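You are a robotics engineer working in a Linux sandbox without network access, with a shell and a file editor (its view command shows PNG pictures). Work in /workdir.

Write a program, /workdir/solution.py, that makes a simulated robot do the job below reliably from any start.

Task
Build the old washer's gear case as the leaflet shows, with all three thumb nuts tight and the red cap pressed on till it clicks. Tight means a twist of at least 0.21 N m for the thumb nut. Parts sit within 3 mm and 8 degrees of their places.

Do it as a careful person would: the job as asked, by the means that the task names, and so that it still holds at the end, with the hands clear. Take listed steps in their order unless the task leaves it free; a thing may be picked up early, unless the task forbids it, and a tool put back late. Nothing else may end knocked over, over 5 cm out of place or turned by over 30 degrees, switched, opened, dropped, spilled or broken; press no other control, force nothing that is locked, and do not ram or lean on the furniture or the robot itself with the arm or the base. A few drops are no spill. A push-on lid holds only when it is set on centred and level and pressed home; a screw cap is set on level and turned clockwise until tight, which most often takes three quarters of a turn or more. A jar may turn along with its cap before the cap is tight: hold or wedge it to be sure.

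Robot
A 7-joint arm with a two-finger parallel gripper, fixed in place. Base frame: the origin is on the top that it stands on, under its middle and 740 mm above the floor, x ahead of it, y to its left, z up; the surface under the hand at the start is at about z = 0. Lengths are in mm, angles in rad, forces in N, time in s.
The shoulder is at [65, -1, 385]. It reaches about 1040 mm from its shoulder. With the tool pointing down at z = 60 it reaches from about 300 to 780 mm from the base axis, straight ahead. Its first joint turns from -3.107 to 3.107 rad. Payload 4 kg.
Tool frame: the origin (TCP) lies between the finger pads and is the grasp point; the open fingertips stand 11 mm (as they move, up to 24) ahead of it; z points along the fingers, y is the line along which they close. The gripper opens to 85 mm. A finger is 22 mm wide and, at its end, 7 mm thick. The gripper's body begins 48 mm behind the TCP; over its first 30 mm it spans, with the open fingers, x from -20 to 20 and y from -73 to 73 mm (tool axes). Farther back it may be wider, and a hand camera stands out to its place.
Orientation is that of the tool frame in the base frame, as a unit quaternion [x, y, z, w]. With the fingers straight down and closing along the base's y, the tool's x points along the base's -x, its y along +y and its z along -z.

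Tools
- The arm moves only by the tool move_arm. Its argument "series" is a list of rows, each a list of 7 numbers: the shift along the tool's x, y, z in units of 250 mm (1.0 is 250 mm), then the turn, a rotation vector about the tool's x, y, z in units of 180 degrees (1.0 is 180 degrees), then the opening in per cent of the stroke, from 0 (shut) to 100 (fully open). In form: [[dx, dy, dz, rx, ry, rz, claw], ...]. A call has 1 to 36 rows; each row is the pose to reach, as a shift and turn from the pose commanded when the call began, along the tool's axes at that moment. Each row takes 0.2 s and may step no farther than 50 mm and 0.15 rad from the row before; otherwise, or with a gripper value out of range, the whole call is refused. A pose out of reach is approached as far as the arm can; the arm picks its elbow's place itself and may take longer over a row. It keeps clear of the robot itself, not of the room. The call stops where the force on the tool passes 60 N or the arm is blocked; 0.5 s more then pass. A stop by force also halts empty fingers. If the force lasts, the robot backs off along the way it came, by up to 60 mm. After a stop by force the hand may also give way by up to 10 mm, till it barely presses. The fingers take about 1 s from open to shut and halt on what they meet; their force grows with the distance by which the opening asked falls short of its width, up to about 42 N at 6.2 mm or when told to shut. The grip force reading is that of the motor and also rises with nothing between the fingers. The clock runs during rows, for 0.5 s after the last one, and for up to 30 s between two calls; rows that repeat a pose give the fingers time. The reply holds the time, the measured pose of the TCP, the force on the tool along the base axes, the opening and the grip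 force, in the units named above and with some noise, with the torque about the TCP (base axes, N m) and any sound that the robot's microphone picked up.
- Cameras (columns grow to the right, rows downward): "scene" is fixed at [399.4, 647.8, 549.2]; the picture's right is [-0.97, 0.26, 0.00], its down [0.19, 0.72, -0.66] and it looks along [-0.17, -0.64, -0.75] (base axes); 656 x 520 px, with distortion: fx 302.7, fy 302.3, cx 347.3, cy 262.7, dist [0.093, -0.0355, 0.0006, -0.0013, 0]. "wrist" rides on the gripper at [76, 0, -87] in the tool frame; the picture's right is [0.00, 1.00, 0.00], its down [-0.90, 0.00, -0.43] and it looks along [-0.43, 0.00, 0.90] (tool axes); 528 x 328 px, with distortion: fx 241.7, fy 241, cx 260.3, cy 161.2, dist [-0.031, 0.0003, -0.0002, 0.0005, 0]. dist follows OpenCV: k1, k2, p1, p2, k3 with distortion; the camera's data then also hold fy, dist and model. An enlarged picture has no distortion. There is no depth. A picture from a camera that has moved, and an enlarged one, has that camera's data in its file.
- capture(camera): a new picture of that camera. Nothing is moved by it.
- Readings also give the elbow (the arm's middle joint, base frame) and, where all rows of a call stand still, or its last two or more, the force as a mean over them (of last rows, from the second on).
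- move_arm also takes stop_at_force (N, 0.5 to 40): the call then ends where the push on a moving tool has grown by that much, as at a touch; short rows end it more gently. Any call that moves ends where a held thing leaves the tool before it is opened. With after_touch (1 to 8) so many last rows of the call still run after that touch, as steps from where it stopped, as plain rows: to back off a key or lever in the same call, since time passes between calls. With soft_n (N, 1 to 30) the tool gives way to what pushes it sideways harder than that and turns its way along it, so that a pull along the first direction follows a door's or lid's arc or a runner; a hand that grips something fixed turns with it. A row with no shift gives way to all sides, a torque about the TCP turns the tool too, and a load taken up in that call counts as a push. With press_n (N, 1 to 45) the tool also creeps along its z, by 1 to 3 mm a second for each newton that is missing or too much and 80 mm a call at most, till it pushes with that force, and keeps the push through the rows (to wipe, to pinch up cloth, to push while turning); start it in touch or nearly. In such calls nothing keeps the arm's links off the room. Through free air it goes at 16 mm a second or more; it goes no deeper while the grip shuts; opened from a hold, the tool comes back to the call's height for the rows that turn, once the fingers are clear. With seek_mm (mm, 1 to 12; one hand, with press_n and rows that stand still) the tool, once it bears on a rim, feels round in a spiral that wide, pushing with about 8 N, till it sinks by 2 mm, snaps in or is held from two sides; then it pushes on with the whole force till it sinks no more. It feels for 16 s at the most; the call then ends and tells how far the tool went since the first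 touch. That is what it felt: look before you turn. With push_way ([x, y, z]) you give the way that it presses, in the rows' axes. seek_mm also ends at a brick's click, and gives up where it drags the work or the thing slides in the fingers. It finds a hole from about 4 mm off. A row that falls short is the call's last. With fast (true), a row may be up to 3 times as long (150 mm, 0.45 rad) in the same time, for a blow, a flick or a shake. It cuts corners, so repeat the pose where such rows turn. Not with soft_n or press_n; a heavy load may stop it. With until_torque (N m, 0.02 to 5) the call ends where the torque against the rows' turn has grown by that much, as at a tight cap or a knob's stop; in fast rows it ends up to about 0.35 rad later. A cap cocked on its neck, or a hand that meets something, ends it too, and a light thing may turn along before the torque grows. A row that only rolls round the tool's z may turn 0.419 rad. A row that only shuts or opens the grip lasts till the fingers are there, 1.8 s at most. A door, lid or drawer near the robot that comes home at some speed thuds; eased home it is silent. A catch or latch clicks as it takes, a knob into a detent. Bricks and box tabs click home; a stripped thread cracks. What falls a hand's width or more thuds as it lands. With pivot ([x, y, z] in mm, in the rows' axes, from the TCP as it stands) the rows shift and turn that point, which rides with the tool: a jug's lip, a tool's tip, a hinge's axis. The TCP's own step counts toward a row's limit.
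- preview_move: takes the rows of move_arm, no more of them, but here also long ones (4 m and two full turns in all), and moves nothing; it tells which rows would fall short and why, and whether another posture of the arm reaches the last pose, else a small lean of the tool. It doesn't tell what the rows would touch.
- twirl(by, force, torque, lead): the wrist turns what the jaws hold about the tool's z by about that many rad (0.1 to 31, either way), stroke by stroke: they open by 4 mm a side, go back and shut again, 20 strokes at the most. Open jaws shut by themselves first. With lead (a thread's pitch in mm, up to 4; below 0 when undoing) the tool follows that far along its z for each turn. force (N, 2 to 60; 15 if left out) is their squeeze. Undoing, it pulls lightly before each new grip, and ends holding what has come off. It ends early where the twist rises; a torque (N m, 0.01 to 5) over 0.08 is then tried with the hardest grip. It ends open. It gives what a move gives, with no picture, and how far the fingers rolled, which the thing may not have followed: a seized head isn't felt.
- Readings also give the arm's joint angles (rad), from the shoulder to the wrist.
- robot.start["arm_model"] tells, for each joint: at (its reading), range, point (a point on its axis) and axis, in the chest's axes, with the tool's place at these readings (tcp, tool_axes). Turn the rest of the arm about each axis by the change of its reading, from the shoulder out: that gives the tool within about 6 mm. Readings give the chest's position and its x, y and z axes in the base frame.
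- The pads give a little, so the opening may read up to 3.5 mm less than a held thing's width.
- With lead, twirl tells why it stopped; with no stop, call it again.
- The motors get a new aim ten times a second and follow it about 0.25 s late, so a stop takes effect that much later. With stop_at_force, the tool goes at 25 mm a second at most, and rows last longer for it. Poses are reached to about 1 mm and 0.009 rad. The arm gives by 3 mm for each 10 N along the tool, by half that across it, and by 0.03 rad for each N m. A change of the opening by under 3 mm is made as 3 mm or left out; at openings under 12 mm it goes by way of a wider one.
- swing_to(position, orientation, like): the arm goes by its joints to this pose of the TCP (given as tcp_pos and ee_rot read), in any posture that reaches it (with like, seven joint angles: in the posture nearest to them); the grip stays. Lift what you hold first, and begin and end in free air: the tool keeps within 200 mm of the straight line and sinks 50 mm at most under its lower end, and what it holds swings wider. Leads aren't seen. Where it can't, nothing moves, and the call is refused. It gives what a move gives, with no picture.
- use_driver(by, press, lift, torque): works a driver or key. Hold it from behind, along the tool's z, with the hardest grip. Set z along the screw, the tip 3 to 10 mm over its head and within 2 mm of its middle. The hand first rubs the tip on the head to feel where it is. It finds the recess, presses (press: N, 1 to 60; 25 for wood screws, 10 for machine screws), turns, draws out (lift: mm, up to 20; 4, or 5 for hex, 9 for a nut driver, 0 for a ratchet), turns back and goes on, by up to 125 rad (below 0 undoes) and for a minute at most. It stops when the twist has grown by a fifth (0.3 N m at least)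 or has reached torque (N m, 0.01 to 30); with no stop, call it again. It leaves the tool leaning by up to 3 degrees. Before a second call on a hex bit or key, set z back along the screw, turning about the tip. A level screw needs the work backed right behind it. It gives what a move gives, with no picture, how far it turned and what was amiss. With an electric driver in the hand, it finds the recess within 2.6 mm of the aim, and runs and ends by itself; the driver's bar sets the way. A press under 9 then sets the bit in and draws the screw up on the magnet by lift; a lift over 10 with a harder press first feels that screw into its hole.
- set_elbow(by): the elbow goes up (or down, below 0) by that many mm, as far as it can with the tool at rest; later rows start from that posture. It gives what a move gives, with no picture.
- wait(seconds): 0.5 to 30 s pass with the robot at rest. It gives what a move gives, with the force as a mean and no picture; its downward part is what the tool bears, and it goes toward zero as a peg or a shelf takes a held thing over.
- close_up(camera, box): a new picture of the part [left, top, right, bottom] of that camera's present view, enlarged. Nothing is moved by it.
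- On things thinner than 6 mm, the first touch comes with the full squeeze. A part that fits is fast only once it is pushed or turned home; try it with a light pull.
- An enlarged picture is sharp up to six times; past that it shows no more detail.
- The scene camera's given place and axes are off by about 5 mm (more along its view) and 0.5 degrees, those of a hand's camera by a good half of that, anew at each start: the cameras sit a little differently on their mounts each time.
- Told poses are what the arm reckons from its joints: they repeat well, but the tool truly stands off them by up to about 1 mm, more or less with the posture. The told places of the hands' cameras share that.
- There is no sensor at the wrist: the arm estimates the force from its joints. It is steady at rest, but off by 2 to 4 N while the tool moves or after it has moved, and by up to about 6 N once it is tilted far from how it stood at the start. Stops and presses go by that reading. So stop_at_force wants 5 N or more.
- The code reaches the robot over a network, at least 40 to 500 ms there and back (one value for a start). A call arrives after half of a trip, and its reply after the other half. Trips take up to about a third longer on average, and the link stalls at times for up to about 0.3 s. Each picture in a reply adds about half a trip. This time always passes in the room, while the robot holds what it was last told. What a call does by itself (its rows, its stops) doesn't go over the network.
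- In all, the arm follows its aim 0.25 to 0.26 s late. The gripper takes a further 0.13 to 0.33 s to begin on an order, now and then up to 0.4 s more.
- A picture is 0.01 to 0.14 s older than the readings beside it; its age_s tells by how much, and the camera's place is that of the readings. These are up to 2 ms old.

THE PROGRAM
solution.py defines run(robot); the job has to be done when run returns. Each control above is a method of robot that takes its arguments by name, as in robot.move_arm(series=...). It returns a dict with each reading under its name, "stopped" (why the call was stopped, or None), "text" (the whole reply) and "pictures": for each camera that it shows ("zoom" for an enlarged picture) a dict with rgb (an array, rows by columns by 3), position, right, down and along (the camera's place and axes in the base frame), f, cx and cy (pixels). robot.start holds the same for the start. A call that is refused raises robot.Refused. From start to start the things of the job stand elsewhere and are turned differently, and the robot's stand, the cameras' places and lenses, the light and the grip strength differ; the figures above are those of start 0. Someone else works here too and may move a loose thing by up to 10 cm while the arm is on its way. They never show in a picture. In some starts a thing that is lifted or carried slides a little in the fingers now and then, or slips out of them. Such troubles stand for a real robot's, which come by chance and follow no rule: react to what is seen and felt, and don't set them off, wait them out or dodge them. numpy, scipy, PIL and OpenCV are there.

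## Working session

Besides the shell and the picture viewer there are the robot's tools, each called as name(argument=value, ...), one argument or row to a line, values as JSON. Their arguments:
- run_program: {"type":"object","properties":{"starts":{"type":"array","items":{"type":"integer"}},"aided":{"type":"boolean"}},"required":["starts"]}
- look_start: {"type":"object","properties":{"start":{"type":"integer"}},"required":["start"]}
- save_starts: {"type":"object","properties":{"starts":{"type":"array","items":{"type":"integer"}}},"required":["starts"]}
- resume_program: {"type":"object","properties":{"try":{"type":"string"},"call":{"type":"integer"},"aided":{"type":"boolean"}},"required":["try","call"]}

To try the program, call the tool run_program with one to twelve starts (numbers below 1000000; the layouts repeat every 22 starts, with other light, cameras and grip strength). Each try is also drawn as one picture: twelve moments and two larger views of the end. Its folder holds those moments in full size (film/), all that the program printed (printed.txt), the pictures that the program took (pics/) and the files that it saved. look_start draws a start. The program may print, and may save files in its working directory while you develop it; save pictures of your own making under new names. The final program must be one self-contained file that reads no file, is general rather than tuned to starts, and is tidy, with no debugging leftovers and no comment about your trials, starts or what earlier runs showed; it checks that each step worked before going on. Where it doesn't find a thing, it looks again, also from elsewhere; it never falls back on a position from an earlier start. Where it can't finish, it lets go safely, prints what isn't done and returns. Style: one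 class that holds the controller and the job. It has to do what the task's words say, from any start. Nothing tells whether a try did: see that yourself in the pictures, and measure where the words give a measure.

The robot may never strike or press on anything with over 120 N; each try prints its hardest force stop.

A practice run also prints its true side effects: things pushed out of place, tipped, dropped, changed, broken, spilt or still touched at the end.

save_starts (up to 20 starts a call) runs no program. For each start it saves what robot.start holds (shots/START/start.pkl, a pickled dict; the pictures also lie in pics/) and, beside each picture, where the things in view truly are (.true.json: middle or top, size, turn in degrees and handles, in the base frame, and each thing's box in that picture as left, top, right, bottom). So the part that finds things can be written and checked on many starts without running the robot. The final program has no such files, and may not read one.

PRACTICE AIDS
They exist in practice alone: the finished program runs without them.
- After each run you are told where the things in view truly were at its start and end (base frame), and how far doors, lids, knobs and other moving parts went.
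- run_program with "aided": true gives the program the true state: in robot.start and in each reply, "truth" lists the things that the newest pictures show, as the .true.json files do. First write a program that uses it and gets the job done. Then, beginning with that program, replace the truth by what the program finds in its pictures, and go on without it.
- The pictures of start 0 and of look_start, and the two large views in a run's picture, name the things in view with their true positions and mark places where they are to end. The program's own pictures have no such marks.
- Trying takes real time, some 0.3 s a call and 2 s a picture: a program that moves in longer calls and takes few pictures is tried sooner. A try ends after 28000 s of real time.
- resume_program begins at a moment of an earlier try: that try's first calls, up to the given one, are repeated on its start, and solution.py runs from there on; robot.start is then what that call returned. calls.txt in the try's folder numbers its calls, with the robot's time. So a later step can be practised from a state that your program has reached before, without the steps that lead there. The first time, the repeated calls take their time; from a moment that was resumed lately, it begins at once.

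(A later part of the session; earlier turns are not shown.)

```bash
        waist = tall - kind.depth / 2 if tall > 30 and axis[2] > -.5 else min(8, tall / 2)
        for cost, yaw in self.yaws(210):
            across = level(yaw + np.pi / 2)
            if abs(axis @ across) > (.15 if standing else .07):
                continue
            for lean in np.arange(LEANS[0], LEANS[1], .07):
                slant = wrapped(lean + np.arctan2(axis @ level(yaw), axis[2]))
                ahead = np.sin(lean) * level(yaw) - np.cos(lean) * UP
                if standing and -.15 < slant < .4:
                    tips = top(thing) + (thing.name == 'ring') * RING_WALL * across
                    tips += level(yaw) * np.tan(slant) * kind.depth / 2
                    tips -= axis * (kind.depth - 8 * abs(slant))
                    awkward = 60 * abs(slant) + 60 * max(0, -slant)
                elif not standing:
                    tips = apply(thing.pose, UP * waist) + 7 * ahead
                    tips[2] = max(tips[2], ground + 1.5 + 11 * abs(np.sin(lean)))
                    awkward = 250 * abs(slant - np.clip(slant, *LEANS)) + 20 * abs(lean)
                else:
                    continue
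                stance = np.r_[tips - ahead * fingertip(kind.width), yaw, lean]
                again = sum((abs(stance - other) < (20, 20, 20, .4, .2)).all() for other in self.tried)
                yield cost + awkward + 30 * again, stance

    def pick(self, name):
        """Take the part of this kind that lies nearest to the base."""
        if self.count(name, self.built + self.loose) < COUNTS[name]:
            self.search(name)
        if not self.count(name, self.loose):
            raise Setback('it was not found')
        thing = min((thing for thing in self.loose if thing.name == name),
                    key=lambda thing: np.linalg.norm(middle(thing) - middle(self.built[0])))
        seen = self.locate(thing)
        self.loose = [other for other in self.loose if other is not thing]
        if not seen:
            raise Setback('it is no longer where it was')
        self.loose.append(seen)
        standing = seen.pose[2, 2] > .8
        width = KINDS[name].width if standing else 2 * radius(name)
        self.opening = width + 10
        stance = self.roomiest(self.grasps(seen), self.opening, seen)
        self.tried.append(stance)
        self.travel(stance)
        self.move(stance, step=5, guard=10)
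        if self.tool[2, 3] > stance[2] + 2.5:
            raise Setback('the fingers met something beside it')
        self.grip(0)
        if not KINDS[name].width - 3.5 < self.gap < width + 3.5:
            raise Setback('the fingers did not close on it')
        self.loose.pop()
        self.held, self.snapped = Thing(name, np.linalg.inv(self.tool) @ seen.pose), False
        self.held.pose[1, 3] += (name == 'ring') * RING_WALL - middle(self.held)[1]

    def in_hand(self):
        """The held part in the base frame."""
        return Thing(self.held.name, self.tool @ self.held.pose)

    def foot(self):
        return self.in_hand().pose[:3, 3]

    def slant(self):
        """The lean of the hand in which the held part is upright."""
        return np.arctan2(self.held.pose[0, 2], -self.held.pose[2, 2])

    def stance_for(self, foot, yaw):
        """The stance in which the held part stands upright with its foot at this point."""
        stance = np.r_[0, 0, 0, yaw, self.slant()]
        stance[:3] = foot - (tool_pose(stance) @ self.held.pose)[:3, 3]
        return stance

    def measure_held(self, view):
        """Measure how the part sits between the fingers; False if it is not seen there."""
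        name, expected = self.in_hand()[:2]
        forward, across = self.tool[:3, :2].T
        tips = apply(self.tool, UP * (fingertip(self.gap) - 3))
        axes = [.1 * across] + {'cover': [.1 * UP], 'ring': [.1 * forward]}.get(name, [])
        droops = np.arange(0, .2, .025) if name == 'ring' else [0]
        guesses = [turned(expected, forward * droop, tips) for droop in droops]
        pose, score = self.fit(view, name, guesses, 6, 6, axes, doubt=.015)
        if score < .5:
            guesses = [turned(expected, across * a, tips) for a in np.arange(-12, 13) * .04]
            other, better = self.fit(view, name, guesses, 12, 12, axes)
            if better > score + .07:
                pose, score = other, better
        if score > .25:
            self.held = Thing(name, np.linalg.inv(self.tool) @ pose)
        return score > .25

    def let_go(self):
        """Take the load off the arm, open the fingers a little and rise clear of the part."""
        self.rise_to(max(self.tool[2, 3] - 1, self.goal[2]), free=False)
        part = self.in_hand()
        self.grip(self.gap + 6)
        self.held, self.last_seen = None, middle(part)
        self.rise_to(max(surface(part)[:, 2].max() + 36, self.clear_height(self.goal)))
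        return part

    def set_down(self):
        """Put the held part on a free spot of the mat, as upright as the hand's lean allows."""
        self.withdraw()
        self.measure_held(self.look(surface(self.in_hand()), 12))
        name, lean = self.held.name, np.clip(self.slant(), *LEANS)
        spots = square(self.mat_size[1] / 2, 30).reshape(-1, 3)
        spots = spots[(abs(spots[:, :2]) < self.mat_size / 2 - radius(name) - 10).all(1)]
        spots = apply(self.mat, spots)
        taken = np.vstack([surface(thing) for thing in self.built + self.loose])[::3, :2]
        rooms = [np.linalg.norm(taken - spot[:2], axis=1).min() - radius(name) for spot in spots]
        costs = 3 * (45 - np.array(rooms)).clip(0)
        costs += np.linalg.norm(spots - self.tool[:3, 3], axis=1) / 20
        choices = []
        for cost, yaw in self.yaws(180, 30):
            part = Thing(name, tool_pose(np.r_[0, 0, 0, yaw, lean]) @ self.held.pose)
            offset = np.r_[-middle(part)[:2], self.floor - surface(part)[:, 2].min()]
            choices += [(cost + costs[k], np.r_[spots[k] + offset, yaw, lean])
                        for k in np.argsort(costs)[:25]]
        stance = self.roomiest(choices, self.gap + 6)
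        self.travel(stance)
        self.move(stance - (0, 0, 2, 0, 0), step=5, guard=8)
        self.loose.append(self.let_go())

    def yaw_for(self, seat):
        """The yaw in which to put the held part on its seat."""
        yaws = self.yaws()
        if self.held.name == 'cover':
            ear = (tool_pose(self.stance_for(seat[:3, 3], 0)) @ self.held.pose)[:3, 0]
            turn = np.arctan2(seat[1, 0], seat[0, 0]) - np.arctan2(ear[1], ear[0])
            return wrapped(turn, self.front, 2 * np.pi / 3)
        choices = [(cost, self.stance_for(seat[:3, 3], yaw)) for cost, yaw in yaws]
        return self.roomiest(choices, self.gap + 6)[3]

    def sight(self, seat, peg, entry):
        """Bring the held part over its peg and measure both; the seat follows the peg."""
        name, target = self.held.name, np.r_[seat[:2, 3], entry]
        stance = self.stance_for(target + 14 * UP, self.yaw_for(seat))
        if radius(name) < 30:
            lift = max(self.clear_height(stance) - stance[2], 0)
            ray = (tool_pose(stance) @ self.eye)[:3, 3] + lift * UP - target
            hidden = radius(name) + 9 - (lift + 14) * .8 * np.hypot(*ray[:2]) / ray[2]
            stance[:3] -= level(stance[3]) * max(hidden, 0)
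        self.travel(stance)
        view = self.look(np.vstack([surface(self.in_hand()), target + 9 * level(spaced(4))]), 6)
        if not self.measure_held(view):
            self.set_down()
            raise Setback('it was not seen in the hand')
        if radius(name) < 30:
            tip = TIPS[peg.name]
            pose, score = self.fit(view, tip, [frame(target - UP * height(tip))], 5, doubt=.02)
            for known in [seat] + [thing.pose for thing in self.built]:
                known[:2, 3] += (pose[:2, 3] - target[:2]) * (score > .4)

    def start_on(self, target, yaw):
        """Lower the held part onto a peg's top; True if it has begun to slip over it."""
        for above in (7, 2):
            self.move(self.stance_for(target + above * UP, yaw))
        self.move(self.stance_for(target - 4.5 * UP, yaw), step=3, free=False)
        return self.foot()[2] < target[2] - 1.2

    def slide_down(self, seat, yaw):
        """Lower the held part toward its seat, giving way to the peg; True if it got there."""
        for _ in range(6):
            before = self.foot()
            self.move(self.stance_for(np.r_[before[:2], seat[2, 3] - 2], yaw), step=4, guard=12)
            if self.foot()[2] < seat[2, 3] + 1.5:
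                return True
            if self.foot()[2] > before[2] - .3:
                break
        return False

    def put_on(self, seat, peg, entry):
        """Put the held part on its peg, as far down as it goes in the fingers, and let go."""
        name = self.held.name
        for nudge in ((0, 0), (0, 0), (1.3, 0), (-1.3, 0), (0, 1.2), (0, -1.2), (2.5, 0), (-2.5, 0)):
            self.sight(seat, peg, entry)
            if not -.3 < self.slant() < .5:
                break
            yaw = self.yaw_for(seat) if name == 'cover' else self.goal[3]
            if not self.start_on(apply(frame((*seat[:2, 3], entry), UP * yaw), (*nudge, 0)), yaw):
                continue
            if name in PRESS_FITS:
                deeper = np.r_[self.foot()[:2], entry - 11]
                self.move(self.stance_for(deeper, yaw), step=3, free=False)
            elif not self.slide_down(seat, yaw) and (radius(name) > 30 or self.foot()[2] > entry - 3):
                continue
            self.let_go()
            return
        self.set_down()
        raise Setback('it would not go on')

    def height_on(self, name, seat, entry):
        """How high over its seat a part sits on its peg, or None if it is not seen there."""
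        guesses = [frame(UP * z) @ seat for z in np.arange(0, entry - seat[2, 3] + 3, 3)]
        for yaw in (self.goal[3], self.front + (1 if self.goal[3] < self.front else -1)):
            self.travel(np.r_[seat[:2, 3], entry + height(name) + 36, yaw, 0])
            view = self.look([seat[:3, 3], top(Thing(name, guesses[-1]))], radius(name) + 4)
            pose, score = self.fit(view, name, guesses, 2, 2, np.eye(3)[:2] * .1)
            if (score > .35 and self.tint(view, name, pose)[0] > .25 and pose[2, 2] > np.cos(.1)
                    and np.linalg.norm((pose - seat)[:2, 3]) < 3):
                return pose[2, 3] - seat[2, 3]
        return None

    def press(self, name, seat, above):
        """Push a part home with the fingertips, harder by steps; True if it went home."""
        gap = 0 if name in ('cap', 'sun', 'bush') else 15
        home = top(Thing(name, seat)) + UP * fingertip(gap)
        yaw = self.roomiest([(cost, np.r_[home, yaw, 0]) for cost, yaw in self.yaws()], gap)[3]
        self.opening = gap
        self.move(np.r_[home[:2], self.goal[2], yaw, 0])
        self.grip(gap)
        self.rise_to(home[2] + above + 3)
        done, before = False, np.inf
        for beyond in (6, 11, 16, 20, 23):
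            self.rise_to(home[2] - beyond, step=4, free=False)
            reached = self.tool[2, 3]
            done = self.snapped if name == 'cap' else before - .4 < reached < home[2] + 1.5
            if done:
                break
            before = reached
        self.rise_to(max(self.tool[2, 3] + 12, self.clear_height(self.goal)))
        return done

    def twist(self, steps):
        """The mean torque against some small clockwise steps of the hand."""
        readings = []
        for _ in range(steps):
            self.roll(.05)
            readings.append(self.torque)
        return np.mean(readings)

    def screw_down(self, seat, above):
        """Run a nut down its stud, stroke by stroke, and tighten it; True if it is tight."""
        kind, swing = KINDS['nut'], 2.5
        home = top(Thing('nut', seat)) + UP * (fingertip(kind.width) - kind.depth)
        first, tight = self.azimuth(home) + swing, False
        self.opening = kind.width + 9
        self.roll(self.goal[3] - first)
        idle = self.twist(10)
        for _ in range(14):
            self.roll(self.goal[3] - first)
            self.move(np.r_[home + UP * above, first, 0])
            self.grip(0)
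            if abs(self.gap - kind.width) > 3.5:
                raise Setback('the fingers did not close on it')
            met = self.roll(2 * swing - .4, sink=PITCH + .5, until_torque=TIGHT)
            above = max(0, above - PITCH * (first - self.goal[3]) / (2 * np.pi))
            tight = (met or not above) and self.twist(7) - idle > TIGHT
            self.grip(kind.width + 9)
            if tight:
                break
        self.withdraw()
        return tight

    def regroup(self):
        """After a setback: note whether the part is still held, and rise clear."""
        if self.held and self.gap < 5:
            self.held, self.last_seen = None, self.tool[:3, 3]
        if not self.held and self.gap > max(self.opening + 3, 5):
            self.grip(self.gap + 8)
        self.withdraw()

    # ------------------------------------------------------------------ the job

    def install(self, name, seat, peg, entry=None):
        """Put one part in its place and make sure that it sits there."""
        entry = top(peg)[2] if entry is None else entry
        self.tried, self.last_seen = [], seat[:3, 3]
        handled = forced = False
        for _ in range(16):
            try:
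                self.regroup()
                above = self.height_on(name, seat, entry) if handled and not self.held else None
                if above is None or (name == 'ring' and above > 2):
                    handled = forced = False
                    if not self.held:
                        self.pick(name)
                    if self.slant() < -.3 or self.slant() > .5 or self.gap > KINDS[name].width + 3.5:
                        self.set_down()
                    else:
                        handled = True
                        self.put_on(seat, peg, entry)
                elif name == 'nut' and not (forced and above < 2.4):
                    forced = self.screw_down(seat, above)
                elif (above > 2.4 if forced or name == 'ring' else above > 1.6 or name in PRESS_FITS):
                    forced = self.press(name, seat, above)
                else:
                    self.built.append(Thing(name, seat))
                    return self.built[-1]
            except Setback as setback:
                print(f'{name}: {setback}')
                handled |= not self.count(name, self.loose)
        raise RuntimeError(f'the {name} could not be fitted')

    def build(self):
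        """The leaflet's steps, in their order."""
        self.survey()
        base, post, *pegs = self.built
        self.install('bearing', over(post, 0), post)
        bushes = [self.install('bush', over(pin, 0), pin) for pin in pegs[:4]]
        for bush in bushes:
            self.install('planet', over(bush, 10), bush)
        sun = self.install('sun', over(post, height('bearing')), post)
        self.install('bearing', over(sun, 16), sun)
        ring = self.install('ring', over(base, PLATE), None, sun.pose[2, 3] + 16)
        cover = self.install('cover', over(ring, height('ring')), sun)
        for stud in pegs[4:]:
            self.install('nut', over(stud, height('ring') + EAR_TOP), stud)
        seal = self.install('seal', over(cover, height('cover')), sun)
        pulley = self.install('pulley', over(seal, height('seal')), sun)
        self.install('cap', over(pulley, height('pulley')), sun)

    def finish(self):
        """Put down whatever is still held and take the hand well clear."""
        for _ in range(3):
            try:
                self.regroup()
                if self.held:
                    self.set_down()
                self.rise_to(max(self.goal[2], self.floor + 220))
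                return
            except (Setback, self.robot.Refused) as trouble:
                print(f'While withdrawing: {trouble}')

    def run(self):
        try:
            self.build()
            print('The gear case is built: the thumb nuts are tight and the cap has clicked.')
        except (RuntimeError, Setback, self.robot.Refused) as trouble:
            left = {name: COUNTS[name] - self.count(name, self.built) for name in PARTS}
            listed = ', '.join(f'{count} {name}' for name, count in left.items() if count)
            print(f'Not finished: {trouble}. Still to be fitted: {listed}.')
        self.finish()


def run(robot):
    Builder(robot).run()
''')
open('dev/main.py','w').write(s)
EOF
python -c "
import sys; sys.path.insert(0,'dev'); import main; print(len(main.attitudes('bush')))"; python --version; awk 'length>100{print FILENAME": "FNR}' dev/main.py | wc -l; grep -c "tcp_pos" <(python -c "
import pickle;print(open('runs/012_start0/calls.txt').read()[:10])")
```

```text
 j7=1.19 stopped in row 4: the torque grew by the amount asked; the commanded pose is now the measured one

147
Python 3.13.15
10
0
```

```bash
cd /workdir && wc -l dev/main.py && sed -n 1,420p dev/main.py
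```

```text
1179 dev/main.py
"""Assemble the washer's gear case as its leaflet shows.

Every part is a turned shape with a known half section.  The program finds the parts by
fitting the edges of those shapes to the wrist camera's pictures, measures each part again
in the hand beside the pin that it goes on, feels it home and checks it in a last picture.
Lengths are in mm, angles in rad; a pose is a 4 x 4 matrix in the robot's base frame, and a
part's own frame has its origin in the middle of its foot and z up its axis.
"""
from collections import namedtuple
from types import SimpleNamespace

import cv2
import numpy as np
from scipy.ndimage import maximum_filter
from scipy.optimize import least_squares
from scipy.spatial.transform import Rotation

# Colours as the least and the most of (log red/green, log blue/green, log relative brightness).
GREY = (-.15, -.15, -9), (.17, .15, 9)
DARK = (-.15, -.15, -9), (.2, .15, .25)
LIGHT = (-.15, -.25, .1), (.17, .15, 9)
RED = (.45, -.4, -9), (9, .3, 9)
BLUE = (-9, .2, -9), (-.1, 9, 9)
BRASS = (0, -9, -9), (.9, -.5, 9)
GREEN = (-.6, -.45, -9), (-.12, -.05, 9)

# section: corners (radius, height, how crisp that edge looks); width and depth: of the grip.
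Kind = namedtuple('Kind', 'section colour width depth', defaults=(GREY, 0, 0))
KINDS = {
    'bearing': Kind([(6.2, 0, 0), (13, 0, 0), (13, 9.3, .5), (12.4, 10, 1), (7.2, 10, 1),
                     (6.2, 9, .5)], LIGHT, 26, 8),
    'bush': Kind([(4.2, 0, 0), (10, 0, .3), (10, 9.3, .5), (9.4, 10, .5), (7, 10, .3),
                  (7, 34.8, .5), (6, 36, 1), (4.2, 36, 1)], BRASS, 14, 18),
    'planet': Kind([(7.2, 0, 0), (16.8, 0, .2), (16.2, 16, .3), (11, 16, 0), (11, 25.3, .3),
                    (10.5, 26, .6), (7.2, 26, 1)], LIGHT, 22, 8.5),
    'sun': Kind([(0, 0, 0), (14.5, 0, .2), (14.5, 16, .3), (6, 16, .3), (6, 83.4, 1),
                 (4.6, 85, 1), (0, 85, 0)], GREY, 12, 28),
    'ring': Kind([(48.5, 0, 0), (58, 0, .3), (58, 37, .5), (56.9, 38, 1), (49.8, 38, 1),
                  (48.5, 36.7, 0)], DARK, 10.4, 6.5),
    'cover': Kind([(6.2, 0, 0), (60, 0, 0), (60, 4, .3), (59, 5, 1), (19, 5, .3), (19, 20, .5),
                   (18, 21, 1), (6.2, 21, 1)], GREY, 38, 11),
    'nut': Kind([(4.5, 0, 0), (14.1, 0, 0), (14.1, 15, .2), (13.4, 16, 1), (4.5, 16, 1)],
                DARK, 28, 11),
    'seal': Kind([(6.2, 0, 0), (15, 0, .5), (15, 9, 1), (14.45, 10, .5), (7.25, 10, .5),
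                  (6.2, 8.7, 1)], BLUE, 30, 8),
    'pulley': Kind([(6.2, 0, 0), (27.8, 0, .3), (27.8, 15.5, .3), (27.5, 16, 1), (7.4, 16, 1),
                    (6.2, 15, .5)], GREY, 56, 13),
    'cap': Kind([(0, 0, 0), (11, 0, 0), (11, .8, .5), (11, 14, 1), (9, 16, 1), (0, 16, 0)],
                RED, 22, 12),
    'base': Kind([(0, 0, 0), (82, 0, .3), (82, 13, .5), (80.9, 14, 1), (62.5, 14, 0),
                  (62.5, 18, .5), (58.5, 18, .5), (58.5, 14, .5), (0, 14, 0)]),
    'post': Kind([(0, 0, 0), (6, 0, 0), (6, 19.8, .4), (4.85, 21, 1), (0, 21, 0)]),
    'pin': Kind([(0, 0, 0), (4, 0, 0), (4, 34, .4), (3.08, 35, 1), (0, 35, 0)]),
    'stud': Kind([(0, 0, 0), (4, 0, 0), (4, 59, .4), (3.08, 60, 1), (0, 60, 0)]),
    'pin tip': Kind([(0, 0, 0), (4, 0, 0), (4, 5, .4), (3.08, 6, 1), (0, 6, 0)]),
    'post tip': Kind([(0, 0, 0), (6, 0, 0), (6, 4.8, .4), (4.85, 6, 1), (0, 6, 0)]),
    'bush tip': Kind([(4.2, 0, 0), (7, 0, 0), (7, 4.8, .5), (6, 6, 1), (4.2, 6, 1)]),
    'sun tip': Kind([(0, 0, 0), (6, 0, 0), (6, 4.4, .7), (4.6, 6, 1), (0, 6, 0)]),
}
PARTS = [name for name, kind in KINDS.items() if kind.width]
COUNTS = dict.fromkeys(PARTS, 1) | {'bearing': 2, 'bush': 4, 'planet': 4, 'nut': 3}
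PRESS_FITS = 'bearing', 'seal', 'cap'
TIPS = {'pin': 'pin tip', 'stud': 'pin tip', 'post': 'post tip', 'bush': 'bush tip',
        'sun': 'sun tip'}
PLATE = 14                   # height of the base's plate, on which post, pins and studs stand
PIN_CIRCLE, STUD_CIRCLE = 31.5, 71
EAR_RIMS, EAR_TOP = (4.9, 12.4), 5
RING_WALL = 53.25            # radius of the middle of the ring gear's wall
PITCH = 1.25                 # of the studs' thread
TIGHT = .21                  # N m
STROKE = 85                  # the gripper's widest opening
LEANS = -.63, 1.08           # how far the hand can lean before camera or wrist meet the mat
UP = np.array([0., 0, 1])

Thing = namedtuple('Thing', 'name pose likeness', defaults=(1.,))


class Setback(Exception):
    """A step did not work out; it can be tried again."""


def frame(origin=(0, 0, 0), turn=(0, 0, 0)):
    """The pose with this origin, turned by this rotation vector."""
    pose = np.eye(4)
    pose[:3, :3], pose[:3, 3] = Rotation.from_rotvec(turn).as_matrix(), origin
    return pose


def apply(pose, points):
    return np.asarray(points, float) @ pose[:3, :3].T + pose[:3, 3]


def turned(pose, turn, about):
    """The pose after a turn about a point of the base frame."""
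    return frame(about, turn) @ frame(-np.asarray(about)) @ pose


def tool_pose(stance):
    """The tool's pose for (x, y, z, yaw, lean); yaw and lean point to the camera's side."""
    down = frame(stance[:3], UP * stance[3]) @ frame(turn=(np.pi, 0, 0))
    return down @ frame(turn=(0, stance[4], 0))


def wrapped(angle, about=0., period=2 * np.pi):
    return about + (angle - about + period / 2) % period - period / 2


def level(angle):
    """Level unit vectors at these compass angles."""
    return np.stack([np.cos(angle), np.sin(angle), 0 * angle], -1)


def spaced(count, start=0.):
    return start + np.arange(count) * 2 * np.pi / count


def square(span, step):
    """Level shifts on a square grid."""
    ticks = np.arange(-round(span / step), round(span / step) + 1) * step
    return np.stack(np.meshgrid(ticks, ticks, [0.], indexing='ij'), -1)[:, :, 0]


def height(name):
    return max(corner[1] for corner in KINDS[name].section)


def radius(name):
    return STUD_CIRCLE + 13 if name == 'cover' else max(c[0] for c in KINDS[name].section)


def top(thing):
    return apply(thing.pose, UP * height(thing.name))


def middle(thing):
    return apply(thing.pose, UP * height(thing.name) / 2)


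def over(thing, z):
    """The thing's pose, raised by this much."""
    return frame(UP * z) @ thing.pose


def surface(thing):
    """Points all over a thing, in the base frame."""
    corners = np.array(KINDS[thing.name].section)[:, :2]
    rims = [rim for a, b in zip(corners, corners[1:])
            for rim in np.linspace(a, b, int(np.linalg.norm(b - a) / 8) + 2)[1:]]
    points = [r * level(spaced(int(r) + 10)) + UP * z for r, z in rims]
    if thing.name == 'cover':
        points += [ear * STUD_CIRCLE + r * level(spaced(20)) + UP * EAR_TOP
                   for ear in level(spaced(3)) for r in EAR_RIMS]
    return apply(thing.pose, np.vstack(points))


def overlap(one, other):
    """Whether two things would take up the same room."""
    if np.linalg.norm(middle(one) - middle(other)) < 8:
        return True
    for a, b in ((one, other), (other, one)):
        x, y, z = apply(np.linalg.inv(b.pose), surface(a)).T
        section = KINDS[b.name].section
        hollow = section[0][0] + 2 if b.name == 'ring' else -1
        for (r, low, _), (_, high, _) in zip(section, section[1:]):
            if ((hollow < np.hypot(x, y)) & (np.hypot(x, y) < r - 3)
                    & (low + 2 < z) & (z < high - 2)).any():
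                return True
    return False


def resting(name, turn, spot):
    """The pose of a part that is turned from upright and rests with its middle over the spot."""
    thing = Thing(name, frame(turn=turn))
    return frame(spot - np.r_[middle(thing)[:2], surface(thing)[:, 2].min()]) @ thing.pose


def attitudes(name):
    """Turns from upright in which a fallen part may come to rest."""
    tilts = (.2, .4) if radius(name) > 30 else (.35, .7, 1.05, 1.35, 1.65, 2.1, 2.6)
    turns = [tilt * way for tilt in tilts for way in level(spaced(int(26 * np.sin(tilt)) + 2))]
    flipped = [(np.pi, 0, 0)] * (name in ('bush', 'planet', 'cap'))
    return [(0, 0, 0)] + turns + flipped


def fingertip(gap):
    """How far the fingertips stand ahead of the TCP at this opening."""
    return np.sqrt(57.5 ** 2 - (gap / 2 - 5.7) ** 2) - 33


def hand_boxes(gap):
    """The low and high corners of boxes that fill the hand, in the tool's frame with y >= 0."""
    side, tip = gap / 2, fingertip(gap)
    return np.array([[(-11, side, tip - 6), (11, side + 7, tip)],
                     [(-11, side, tip - 30), (11, side + 14, tip - 6)],
                     [(-20, side, tip - 42), (20, side + 24, tip - 25)],
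                     [(-20, side, -48), (20, min(side + 40, 73), tip - 42)],
                     [(-20, 0, -78), (20, 73, -48)],
                     [(-45, 0, -330), (45, 50, -78)],
                     [(40, 0, -115), (100, 45, -62)]]).transpose(1, 0, 2)


def camera_pose(picture):
    axes = Rotation.from_matrix(np.c_[picture['right'], picture['down'], picture['along']])
    return frame(picture['position'], axes.as_rotvec())


def hues(rgb):
    """A picture in the terms in which the colours above are given."""
    logs = np.log(cv2.GaussianBlur(rgb, (0, 0), .8).astype(np.float32) + 8)
    brightness = logs.max(2) - np.median(logs.max(2))
    return np.dstack([logs[..., ::2] - logs[..., 1:2], brightness])


def is_colour(values, colour):
    return ((values > colour[0]) & (values < colour[1])).all(-1)


def sample(image, pixels):
    """The image at these pixels (complex: column + i row), for a 2-D array of them."""
    return cv2.remap(image, pixels.real.astype(np.float32), pixels.imag.astype(np.float32),
                     cv2.INTER_LINEAR)


class Builder:
    def __init__(self, robot):
        self.robot = robot
        self.snapped = False         # whether a snap was heard since the last grasp
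        self.read(robot.start)
        self.adopt_reading()
        self.opening = self.gap
        self.lens = robot.start['pictures']['wrist']
        self.eye = np.linalg.inv(self.tool) @ camera_pose(self.lens)
        self.mount = np.eye(4)       # how the wrist camera sits off its told place
        model = robot.start['arm_model']
        shoulder, elbow, wrist = np.array(model['point'])[1::2]
        self.shoulder = shoulder + robot.start['chest position']
        self.arm_length = np.linalg.norm(elbow - shoulder) + np.linalg.norm(wrist - elbow)
        self.hand_length = np.linalg.norm(wrist - model['tcp'])
        self.floor = 0.              # height of the mat
        self.front = self.goal[3]    # the yaw that keeps the camera on the mat's free side
        self.mat = self.mat_size = None
        self.backdrop = None         # points of a slope behind the mat, where the leaflet stands
        self.built, self.loose = [], []
        self.held = None             # the Thing in the hand, with its pose in the tool's frame
        self.last_seen = None        # where to begin looking for a part that is missing
        self.tried = []              # grasps tried on the present part

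    # ------------------------------------------------------------------ moving

    def read(self, reply):
        self.tool = frame(reply['tcp_pos'], Rotation.from_quat(reply['ee_rot']).as_rotvec())
        self.gap, self.torque = reply['finger_gap'], reply['ft_torque'][2]
        self.snapped |= 'snap' in reply['text'] or 'click' in reply['text']
        return reply

    def adopt_reading(self):
        """Go on from the measured pose, as the arm does after a stop."""
        azimuth = np.arctan2(self.tool[1, 3], self.tool[0, 3])
        yaw = wrapped(np.arctan2(self.tool[0, 1], -self.tool[1, 1]), azimuth)
        self.aim = self.tool.copy()
        self.goal = np.r_[self.tool[:3, 3], yaw, np.arctan2(self.tool[2, 0], -self.tool[2, 2])]

    def send(self, rows, **options):
        """Run rows of (shift, turn); True if they ended at the force or torque asked for."""
        series = [[*(np.asarray(shift) / 250).tolist(), *(np.asarray(turn) / np.pi).tolist(),
                   float(np.clip(100 * self.opening / STROKE, 0, 100))] for shift, turn in rows]
        reply = self.read(self.robot.move_arm(series=series, **options))
        stopped = reply['stopped'] or ''
        if options and 'asked' in stopped:
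            return True
        if stopped or 'out of reach' in reply['text']:
            self.adopt_reading()
            raise Setback(stopped or 'a pose was out of reach')
        return False

    def move(self, *stances, step=45., free=True, guard=None):
        """Go through these stances; True if a guarded move up or down met something.

        Rows count from the commanded pose, which is tracked in `aim`; in free air it is
        drawn toward the measured pose, so that what error is left gets smaller.
        """
        path = [self.goal]
        for stance in stances:
            change = stance - path[-1]
            count = max(np.linalg.norm(change[:3]) / step, np.linalg.norm(change[3:]) / .13, 1)
            path += list(np.linspace(path[-1], stance, int(np.ceil(count)) + 1)[1:])
        for first in range(1, len(path), 22):
            piece = path[first:first + 22]
            poses = [np.linalg.inv(self.aim) @ tool_pose(stance) for stance in piece]
            met = self.send([(pose[:3, 3], Rotation.from_matrix(pose[:3, :3]).as_rotvec())
                             for pose in poses], **({'stop_at_force': guard} if guard else {}))
            self.goal = piece[-1].copy()
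            if met:
                self.goal[2] = self.tool[2, 3]
            self.aim = tool_pose(self.goal)
            if met:
                return True
        if free and not guard:
            error = np.linalg.inv(self.aim) @ self.tool
            self.aim = self.aim @ frame(.5 * error[:3, 3],
                                        .3 * Rotation.from_matrix(error[:3, :3]).as_rotvec())
        return False

    def rise_to(self, z, **options):
        return self.move(np.r_[self.goal[:2], z, self.goal[3:]], **options)

    def grip(self, opening):
        self.opening = opening
        self.send([((0, 0, 0), (0, 0, 0))])

    def roll(self, angle, sink=0., **options):
        """Roll the upright hand clockwise from above; True if it ended at the torque asked for."""
        count = int(abs(angle) / .41) + 1
        shares = np.arange(1, count + 1) / count
        met = self.send([(UP * sink * share, UP * angle * share) for share in shares], **options)
        if met:
            self.adopt_reading()
        else:
            self.goal -= 0, 0, sink, angle, 0
            self.aim = self.aim @ frame(UP * sink, UP * angle)
        return met

    def azimuth(self, point):
        return wrapped(np.arctan2(*(point - self.shoulder)[1::-1]), self.front)

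    def reaches(self, stance):
        wrist = apply(tool_pose(stance), (0, 0, -self.hand_length))
        return (260 < np.linalg.norm(wrist - self.shoulder) < self.arm_length - 25
                and abs(stance[3] - self.azimuth(wrist)) < 2.6)

    def clear_height(self, stance):
        """The least height of the TCP at which hand and load pass over everything here."""
        below = fingertip(min(self.opening, self.gap)) + 11 * abs(stance[4])
        width = self.gap / 2 + 55 + 200 * (abs(stance[4]) > .4)
        if self.held:
            pose = tool_pose(np.r_[0, 0, 0, stance[3:]]) @ self.held.pose
            load = surface(Thing(self.held.name, pose))
            spread = np.hypot(*load.T[:2]).max()
            below, width = max(below, .08 * spread - load[:, 2].min()), max(width, spread + 20)
        tops = [middle(thing)[2] + height(thing.name) / 2 * abs(thing.pose[2, 2])
                + radius(thing.name) * np.hypot(*thing.pose[:2, 2])
                for things, doubt in ((self.built, 0), (self.loose, 60)) for thing in things
                if np.linalg.norm(middle(thing)[:2] - stance[:2])
                < width + radius(thing.name) + doubt]
        return max(tops + [self.floor + height('ring')]) + 12 + below

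    def withdraw(self):
        """Rise straight out of whatever is near, unless the hand is clear already."""
        if self.goal[2] < self.clear_height(self.goal) - 1:
            self.rise_to(self.clear_height(self.goal))

    def travel(self, stance):
        """Go straight up, across as low as is safe, and stop above or at the stance."""
        corners = [self.goal, stance]
        if max(abs(self.goal[4]), abs(stance[4])) > .4:
            corners[1:1] = [np.r_[corner[:4], 0] for corner in corners]
        path = np.vstack([
            np.linspace(a, b, 2 + int(max(np.linalg.norm((b - a)[:2]) / 30, abs(b - a)[4] / .13)))
            for a, b in zip(corners, corners[1:])])
        heights = np.array([self.clear_height(point) for point in path])
        heights[0], heights[-1] = max(heights[0], self.goal[2]), max(heights[-1], stance[2])
        end = np.r_[stance[:2], heights[-1], stance[3:]]
        apart = abs(np.arange(len(path)) - np.arange(len(path))[:, None]).clip(1) - 1
        heights = (heights - 25 * apart).max(1)
        path[:, 2] = np.minimum(np.maximum.accumulate(heights),
                                np.maximum.accumulate(heights[::-1])[::-1])
        self.move(*path, end)

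    def roomiest(self, choices, gap, skip=None):
        """Of (cost, stance) choices, the stance that is cheapest once crowding is counted in."""
        things = [surface(thing) for thing in self.built + self.loose if thing is not skip]
        things.append(self.backdrop)
        points, firsts = np.vstack(things), np.cumsum([0] + [len(some) for some in things[:-1]])
        low, high = hand_boxes(gap)
        best, least = None, np.inf
        for cost, stance in sorted(choices, key=lambda choice: choice[0]):
            if cost < least and self.reaches(stance) and self.reaches(stance + (0, 0, 80, 0, 0)):
                local = apply(np.linalg.inv(tool_pose(stance)), points)[:, None]
                local[..., 1] = abs(local[..., 1])
                room = np.linalg.norm(local - local.clip(low, high), axis=2).min(1)
                cost += ((7 - np.minimum.reduceat(room, firsts)).clip(0) ** 2).sum()
                cost += 150 * (room < 1).any()
                if cost < least:
                    best, least = stance, cost
        if best is None:
            raise Setback('the place is out of reach')
        return best

    def yaws(self, span=90, step=7.5):
        """(cost, yaw) for yaws round the one that keeps the camera on the mat's free side."""
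        turns = np.radians(np.arange(-span, span + 1, step))
        return zip(4 * abs(turns), self.front + turns)

    # ------------------------------------------------------------------ seeing

    def look(self, points, margin):
        """An enlarged wrist picture of these points with a margin round them."""
        around = (np.reshape(points, (-1, 1, 3)) + margin * level(spaced(8))).reshape(-1, 3)
        local = apply(np.linalg.inv(self.tool @ self.eye @ self.mount), around)
        pixels = self.lens['f'] * local[:, :2] / local[:, 2:].clip(10)
        pixels += self.lens['cx'], self.lens['cy']
        full = np.array(self.lens['rgb'].shape[1::-1])
        low, high = pixels.min(0).clip(0, full), pixels.max(0).clip(0, full)
        size = full * np.clip(((high - low) / full).max(), 1 / 6, 1)
        corner = ((low + high - size) / 2).clip(0, full - size)
        box = [round(float(edge)) for edge in (*corner, *(corner + size))]
        reply = self.read(self.robot.close_up(camera='wrist', box=box))
        return self.make_view(reply['pictures']['zoom'], self.tool, self.gap)

    def make_view(self, picture, tool, gap):
        """A picture with its camera's pose and a map of its edges' directions."""
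        smooth = cv2.GaussianBlur(np.log(picture['rgb'].astype(np.float32) + 30), (0, 0), .8)
        slopes = [cv2.Sobel(smooth, cv2.CV_32F, *order, scale=.125) for order in ((1, 0), (0, 1))]
        tensor = ((slopes[0] + 1j * slopes[1]) ** 2).sum(2)
        power = np.abs(tensor).astype(np.float32)
        rows, columns = np.indices(power.shape)
        here, across = columns + 1j * rows, np.exp(.5j * np.angle(tensor))
        ridge = (power >= sample(power, here + across)) & (power > sample(power, here - across))
        noise = 12 * np.median(power) + 1e-5
        edges = ridge * tensor / (power + noise)
```

```bash
cd /workdir && cat dev/mk.sh dev/hooks.py dev/lg.sh dev/lt.sh; ls dev runs
```

```text
#!/bin/bash
# usage: mk.sh [stop_after_installs] [resume_state] [extra_file]
cd /workdir
{ cat dev/main.py; echo; echo "_STOP=${1:-99}; _RESUME='${2:-}'; _TRACE=['sight','start_on','slide_down','height_on','press','screw_down','tighten','pick','put_on','recover','stand_up','seated','locate']"; cat dev/hooks.py; [ -n "$3" ] && cat $3; } > solution.py
python -c "import ast;ast.parse(open('/workdir/solution.py').read())"


# ======================= development hooks (not part of the final program) =======================
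import pickle as _pk, time as _time, traceback as _tb, os as _os, sys as _sys
np.set_printoptions(precision=2, suppress=True, linewidth=200)
_LOG = open('log.txt', 'a', buffering=1)
_S = SimpleNamespace(n=0, t=0., views=0, inst=0, depth=0)
def _log(*a): print(*a, file=_LOG)
def _r(x, d=1): return np.round(np.asarray(x, float), d).tolist()

class _Robot:
    def __init__(self, robot): self._robot = robot; self.start = robot.start; self.Refused = robot.Refused
    def __getattr__(self, name):
        f = getattr(self._robot, name)
        def call(**k):
            t0 = _time.time()
            try: r = f(**k)
            except self.Refused as e:
                _log('REFUSED', name, e, k); raise
            _S.n += 1; _S.t = r.get('t', _S.t)
            who = _sys._getframe(1); chain = []
            while who and len(chain) < 3:
                if who.f_code.co_name not in ('send', 'move', 'rise_to', 'call', 'wrapper', '<listcomp>'): chain.append(who.f_code.co_name)
                who = who.f_back
            opts = {a: b for a, b in k.items() if a not in ('series', 'camera')}
            extra = [l for l in r['text'].split('\n') if not l.startswith(('t:', 'tcp_pos', 'ee_rot', 'force:', 'ft_torque', 'finger_', 'joint angles', 'elbow', 'chest', 'picture', 'truth', 'joints allow', 'mean force'))]
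            if 'tcp_pos' in r and name != 'close_up':
                _log(f"#{_S.n} t={_S.t:.0f} r={_time.time()-t0:.0f} {name}[{len(k.get('series', []))}] {'<'.join(chain[:2])} {opts or ''} p={_r(r['tcp_pos'])} F={_r(r['force'])} T={_r(r['ft_torque'], 3)} gap={r['finger_gap']} gf={r['finger_force']} j7={r['joint angles'][6]:.2f}", ' | '.join(extra)[:330])
            else:
                _log(f"#{_S.n} t={_S.t:.0f} {name} {'<'.join(chain[:2])} {opts}")
            return r
        return call

_mv = Builder.make_view
def _make_view(self, picture, tool, gap):
    v = _mv(self, picture, tool, gap); v.rgb = picture['rgb']; v.n = _S.n; v.k = 0
    p = {k: picture[k] for k in ('position', 'right', 'down', 'along', 'f', 'cx', 'cy', 'rgb')}
    p.update(R=tool[:3, :3], tcp=tool[:3, 3], gap=gap, mount=self.mount, held=tuple(self.held) if self.held else None)
    _pk.dump(p, open(f'v{_S.n:04d}.pkl', 'wb'))
    return v
Builder.make_view = _make_view
_fit = Builder.fit
def _fit2(self, view, name, guesses, span, *a, **k):
    pose, score = _fit(self, view, name, guesses, span, *a, **k)
    who = _sys._getframe(1).f_code.co_name
    if who not in ('candidates', 'adjust', '<listcomp>', '<genexpr>'):
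        tint = self.tint(view, name, pose)
        _log(f"   fit {who} {name} {_r(pose[:3, 3], 2)} axis {_r(pose[:2, 2], 3)} head {np.degrees(np.arctan2(pose[1, 0], pose[0, 0])):.1f} score {score:.2f} tint {_r(tint, 2)} d={_r(pose[:3, 3] - guesses[0][:3, 3])}")
        im = cv2.resize(view.rgb[:, :, ::-1], None, fx=2, fy=2, interpolation=cv2.INTER_CUBIC)
        P, _, w = self.outline(view, name, pose)
        for u, ww in zip(self.project(view, apply(pose, P)), w):
            cv2.circle(im, (int((u.real + .5) * 32 - 8), int((u.imag + .5) * 32 - 8)), 16, (0, 0, 255) if ww == 1 else (255, 0, 255), -1, cv2.LINE_AA, 4)
        cv2.putText(im, f'{who} {name} {score:.2f}', (4, im.shape[0] - 8), 0, .9, (0, 255, 255), 2)
        cv2.imwrite(f'o{view.n:04d}_{view.k}.jpg', im, [1, 80]); view.k += 1
    return pose, score
Builder.fit = _fit2
def _traced(name, show):
    f = getattr(Builder, name)
    def wrapper(self, *a, **k):
        try: out = f(self, *a, **k)
        except Setback as e:
            _log(f'  !! {name}: Setback {e}'); raise
        _log(f'  -> {name}', show(self, a, out)); return out
    setattr(Builder, name, wrapper)
def _things(ts): return '; '.join(f'{t.name} {t.pose[0, 3]:.0f},{t.pose[1, 3]:.0f},{t.pose[2, 3]:.0f} {t.likeness:.2f}' + ('' if t.pose[2, 2] > .99 else f' ax{_r(t.pose[:3, 2], 2)}') for t in sorted(ts, key=lambda t: t.name))
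for _n in _TRACE:
    if hasattr(Builder, _n): _traced(_n, lambda s, a, o: o if not isinstance(o, np.ndarray) else _r(o, 2))
_traced('take_stock', lambda s, a, o: _things(s.loose))
_traced('measure_base', lambda s, a, o: f'{_r(s.built[0].pose[:3, 3], 2)} {_r(s.built[2].pose[:3, 3], 2)} {_r(s.built[6].pose[:3, 3], 2)} mount {_r(s.mount[:3, 3], 2)} {_r(Rotation.from_matrix(s.mount[:3, :3]).as_rotvec(), 4)}')

def _plain(x):
    if isinstance(x, Thing): return ('#T', *x)
    if isinstance(x, list): return [_plain(y) for y in x]
    return x
def _unplain(x):
    if isinstance(x, tuple) and x and isinstance(x[0], str) and x[0] == '#T': return Thing(*x[1:])
    if isinstance(x, list): return [_unplain(y) for y in x]
    return x
_install, _survey = Builder.install, Builder.survey
def _install2(self, name, seat, *a, **k):
    _S.inst += 1
    if _RESUME and _S.inst < _S.resume_inst: return Thing(name, seat)
    if _RESUME and _S.inst == _S.resume_inst: self.built = _S.built
    if _S.inst > _STOP: raise RuntimeError('dev stop')
    _log(f'== install {_S.inst} {name} at call {_S.n} t={_S.t:.0f} real={_time.time() - _S.t0:.0f}')
    _pk.dump((_S.n, _S.inst, {k: _plain(v) for k, v in self.__dict__.items() if k not in ('robot', 'reply')}), open(f'state{_S.inst:02d}.pk', 'wb'))
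    return _install(self, name, seat, *a, **k)
def _survey2(self):
    if not _RESUME: return _survey(self)
    _S.n, _S.resume_inst, state = _pk.load(open(_RESUME, 'rb'))
    self.__dict__.update({k: _unplain(v) for k, v in state.items()})
    _S.built = self.built; self.built = self.built[:9]
Builder.install, Builder.survey = _install2, _survey2

def run(robot):
    _S.t0 = _time.time()
    if _RESUME:
        first = _pk.load(open(_os.path.dirname(_RESUME) + '/start.pk', 'rb'))
        robot.start.update({k: first[k] for k in ('arm_model',) if k not in robot.start})
        robot.start.setdefault('pictures', {}).update(first['pictures'])
    _pk.dump({k: v for k, v in robot.start.items() if k != 'truth'}, open('start.pk', 'wb'))
    try: Builder(_Robot(robot)).run()
    except Exception:
        _log(_tb.format_exc()); print(_tb.format_exc()[-600:])
    _log(f'== end at call {_S.n} t={_S.t:.0f} real={_time.time() - _S.t0:.0f}')
#!/bin/bash
# usage: lg.sh run from to [width]
sed -E 's/ ?\|? ?joints allow a turn[^]]*\]//; s/mean force: \[[^]]*\]//; s/ T=\[[^]]*\]//; s/move_arm//; s/; the commanded pose.*//; s/the force on the tool changed by as much as was asked/GUARD/' /workdir/runs/$1/log.txt | awk -v a=$2 -v b=$3 '/^#/{n=substr($1,2)+0} n>=a && n<=b' | grep -v close_up | cut -c1-${4:-200}
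#!/bin/bash
# like lg.sh, with the z torque
sed -E 's/ ?\|? ?joints allow a turn[^]]*\]//; s/mean force: \[[^]]*\]//; s/ T=\[[^,]*,[^,]*, ([^]]*)\]/ Tz=\1/; s/move_arm//; s/; the commanded pose.*//; s/the force on the tool changed by as much as was asked/GUARD/; s/<[a-z_]* / /; s/ r=[0-9]*//; s/ F=\[[^,]*,[^,]*, ([^]]*)\]/ Fz=\1/' /workdir/runs/$1/log.txt | awk -v a=$2 -v b=$3 '/^#/{n=substr($1,2)+0} n>=a && n<=b' | grep -v close_up | cut -c1-${4:-200}
dev:
__pycache__
base.py
brief.sh
cals.pk
hooks.py
lg.sh
lt.sh
main.py
main_v1.py
mk.sh
mont.py
prof.py
prof2.py
prof3.py
t1.py
t2.py
t3.py
t4.py
t5.py
t6.py
t7.py
t8.py
t9.py
topng.py
vis.py

runs:
002_start0
003_start0
004_start1
004_start2
005_start0
006_start0
006_start1
006_start2
006_start3
007_start0
007_start1
007_start2
007_start3
007_start4
007_start6
007_start7
007_start8
008_start1
008_start2
008_start3
008_start4
008_start6
009_start0
010_start22
010_start23
010_start24
010_start25
010_start26
010_start28
010_start29
010_start30
010_start31
010_start32
010_start34
010_start36
011_start0
011_start2
012_start0
012_start1
012_start2
012_start3
```

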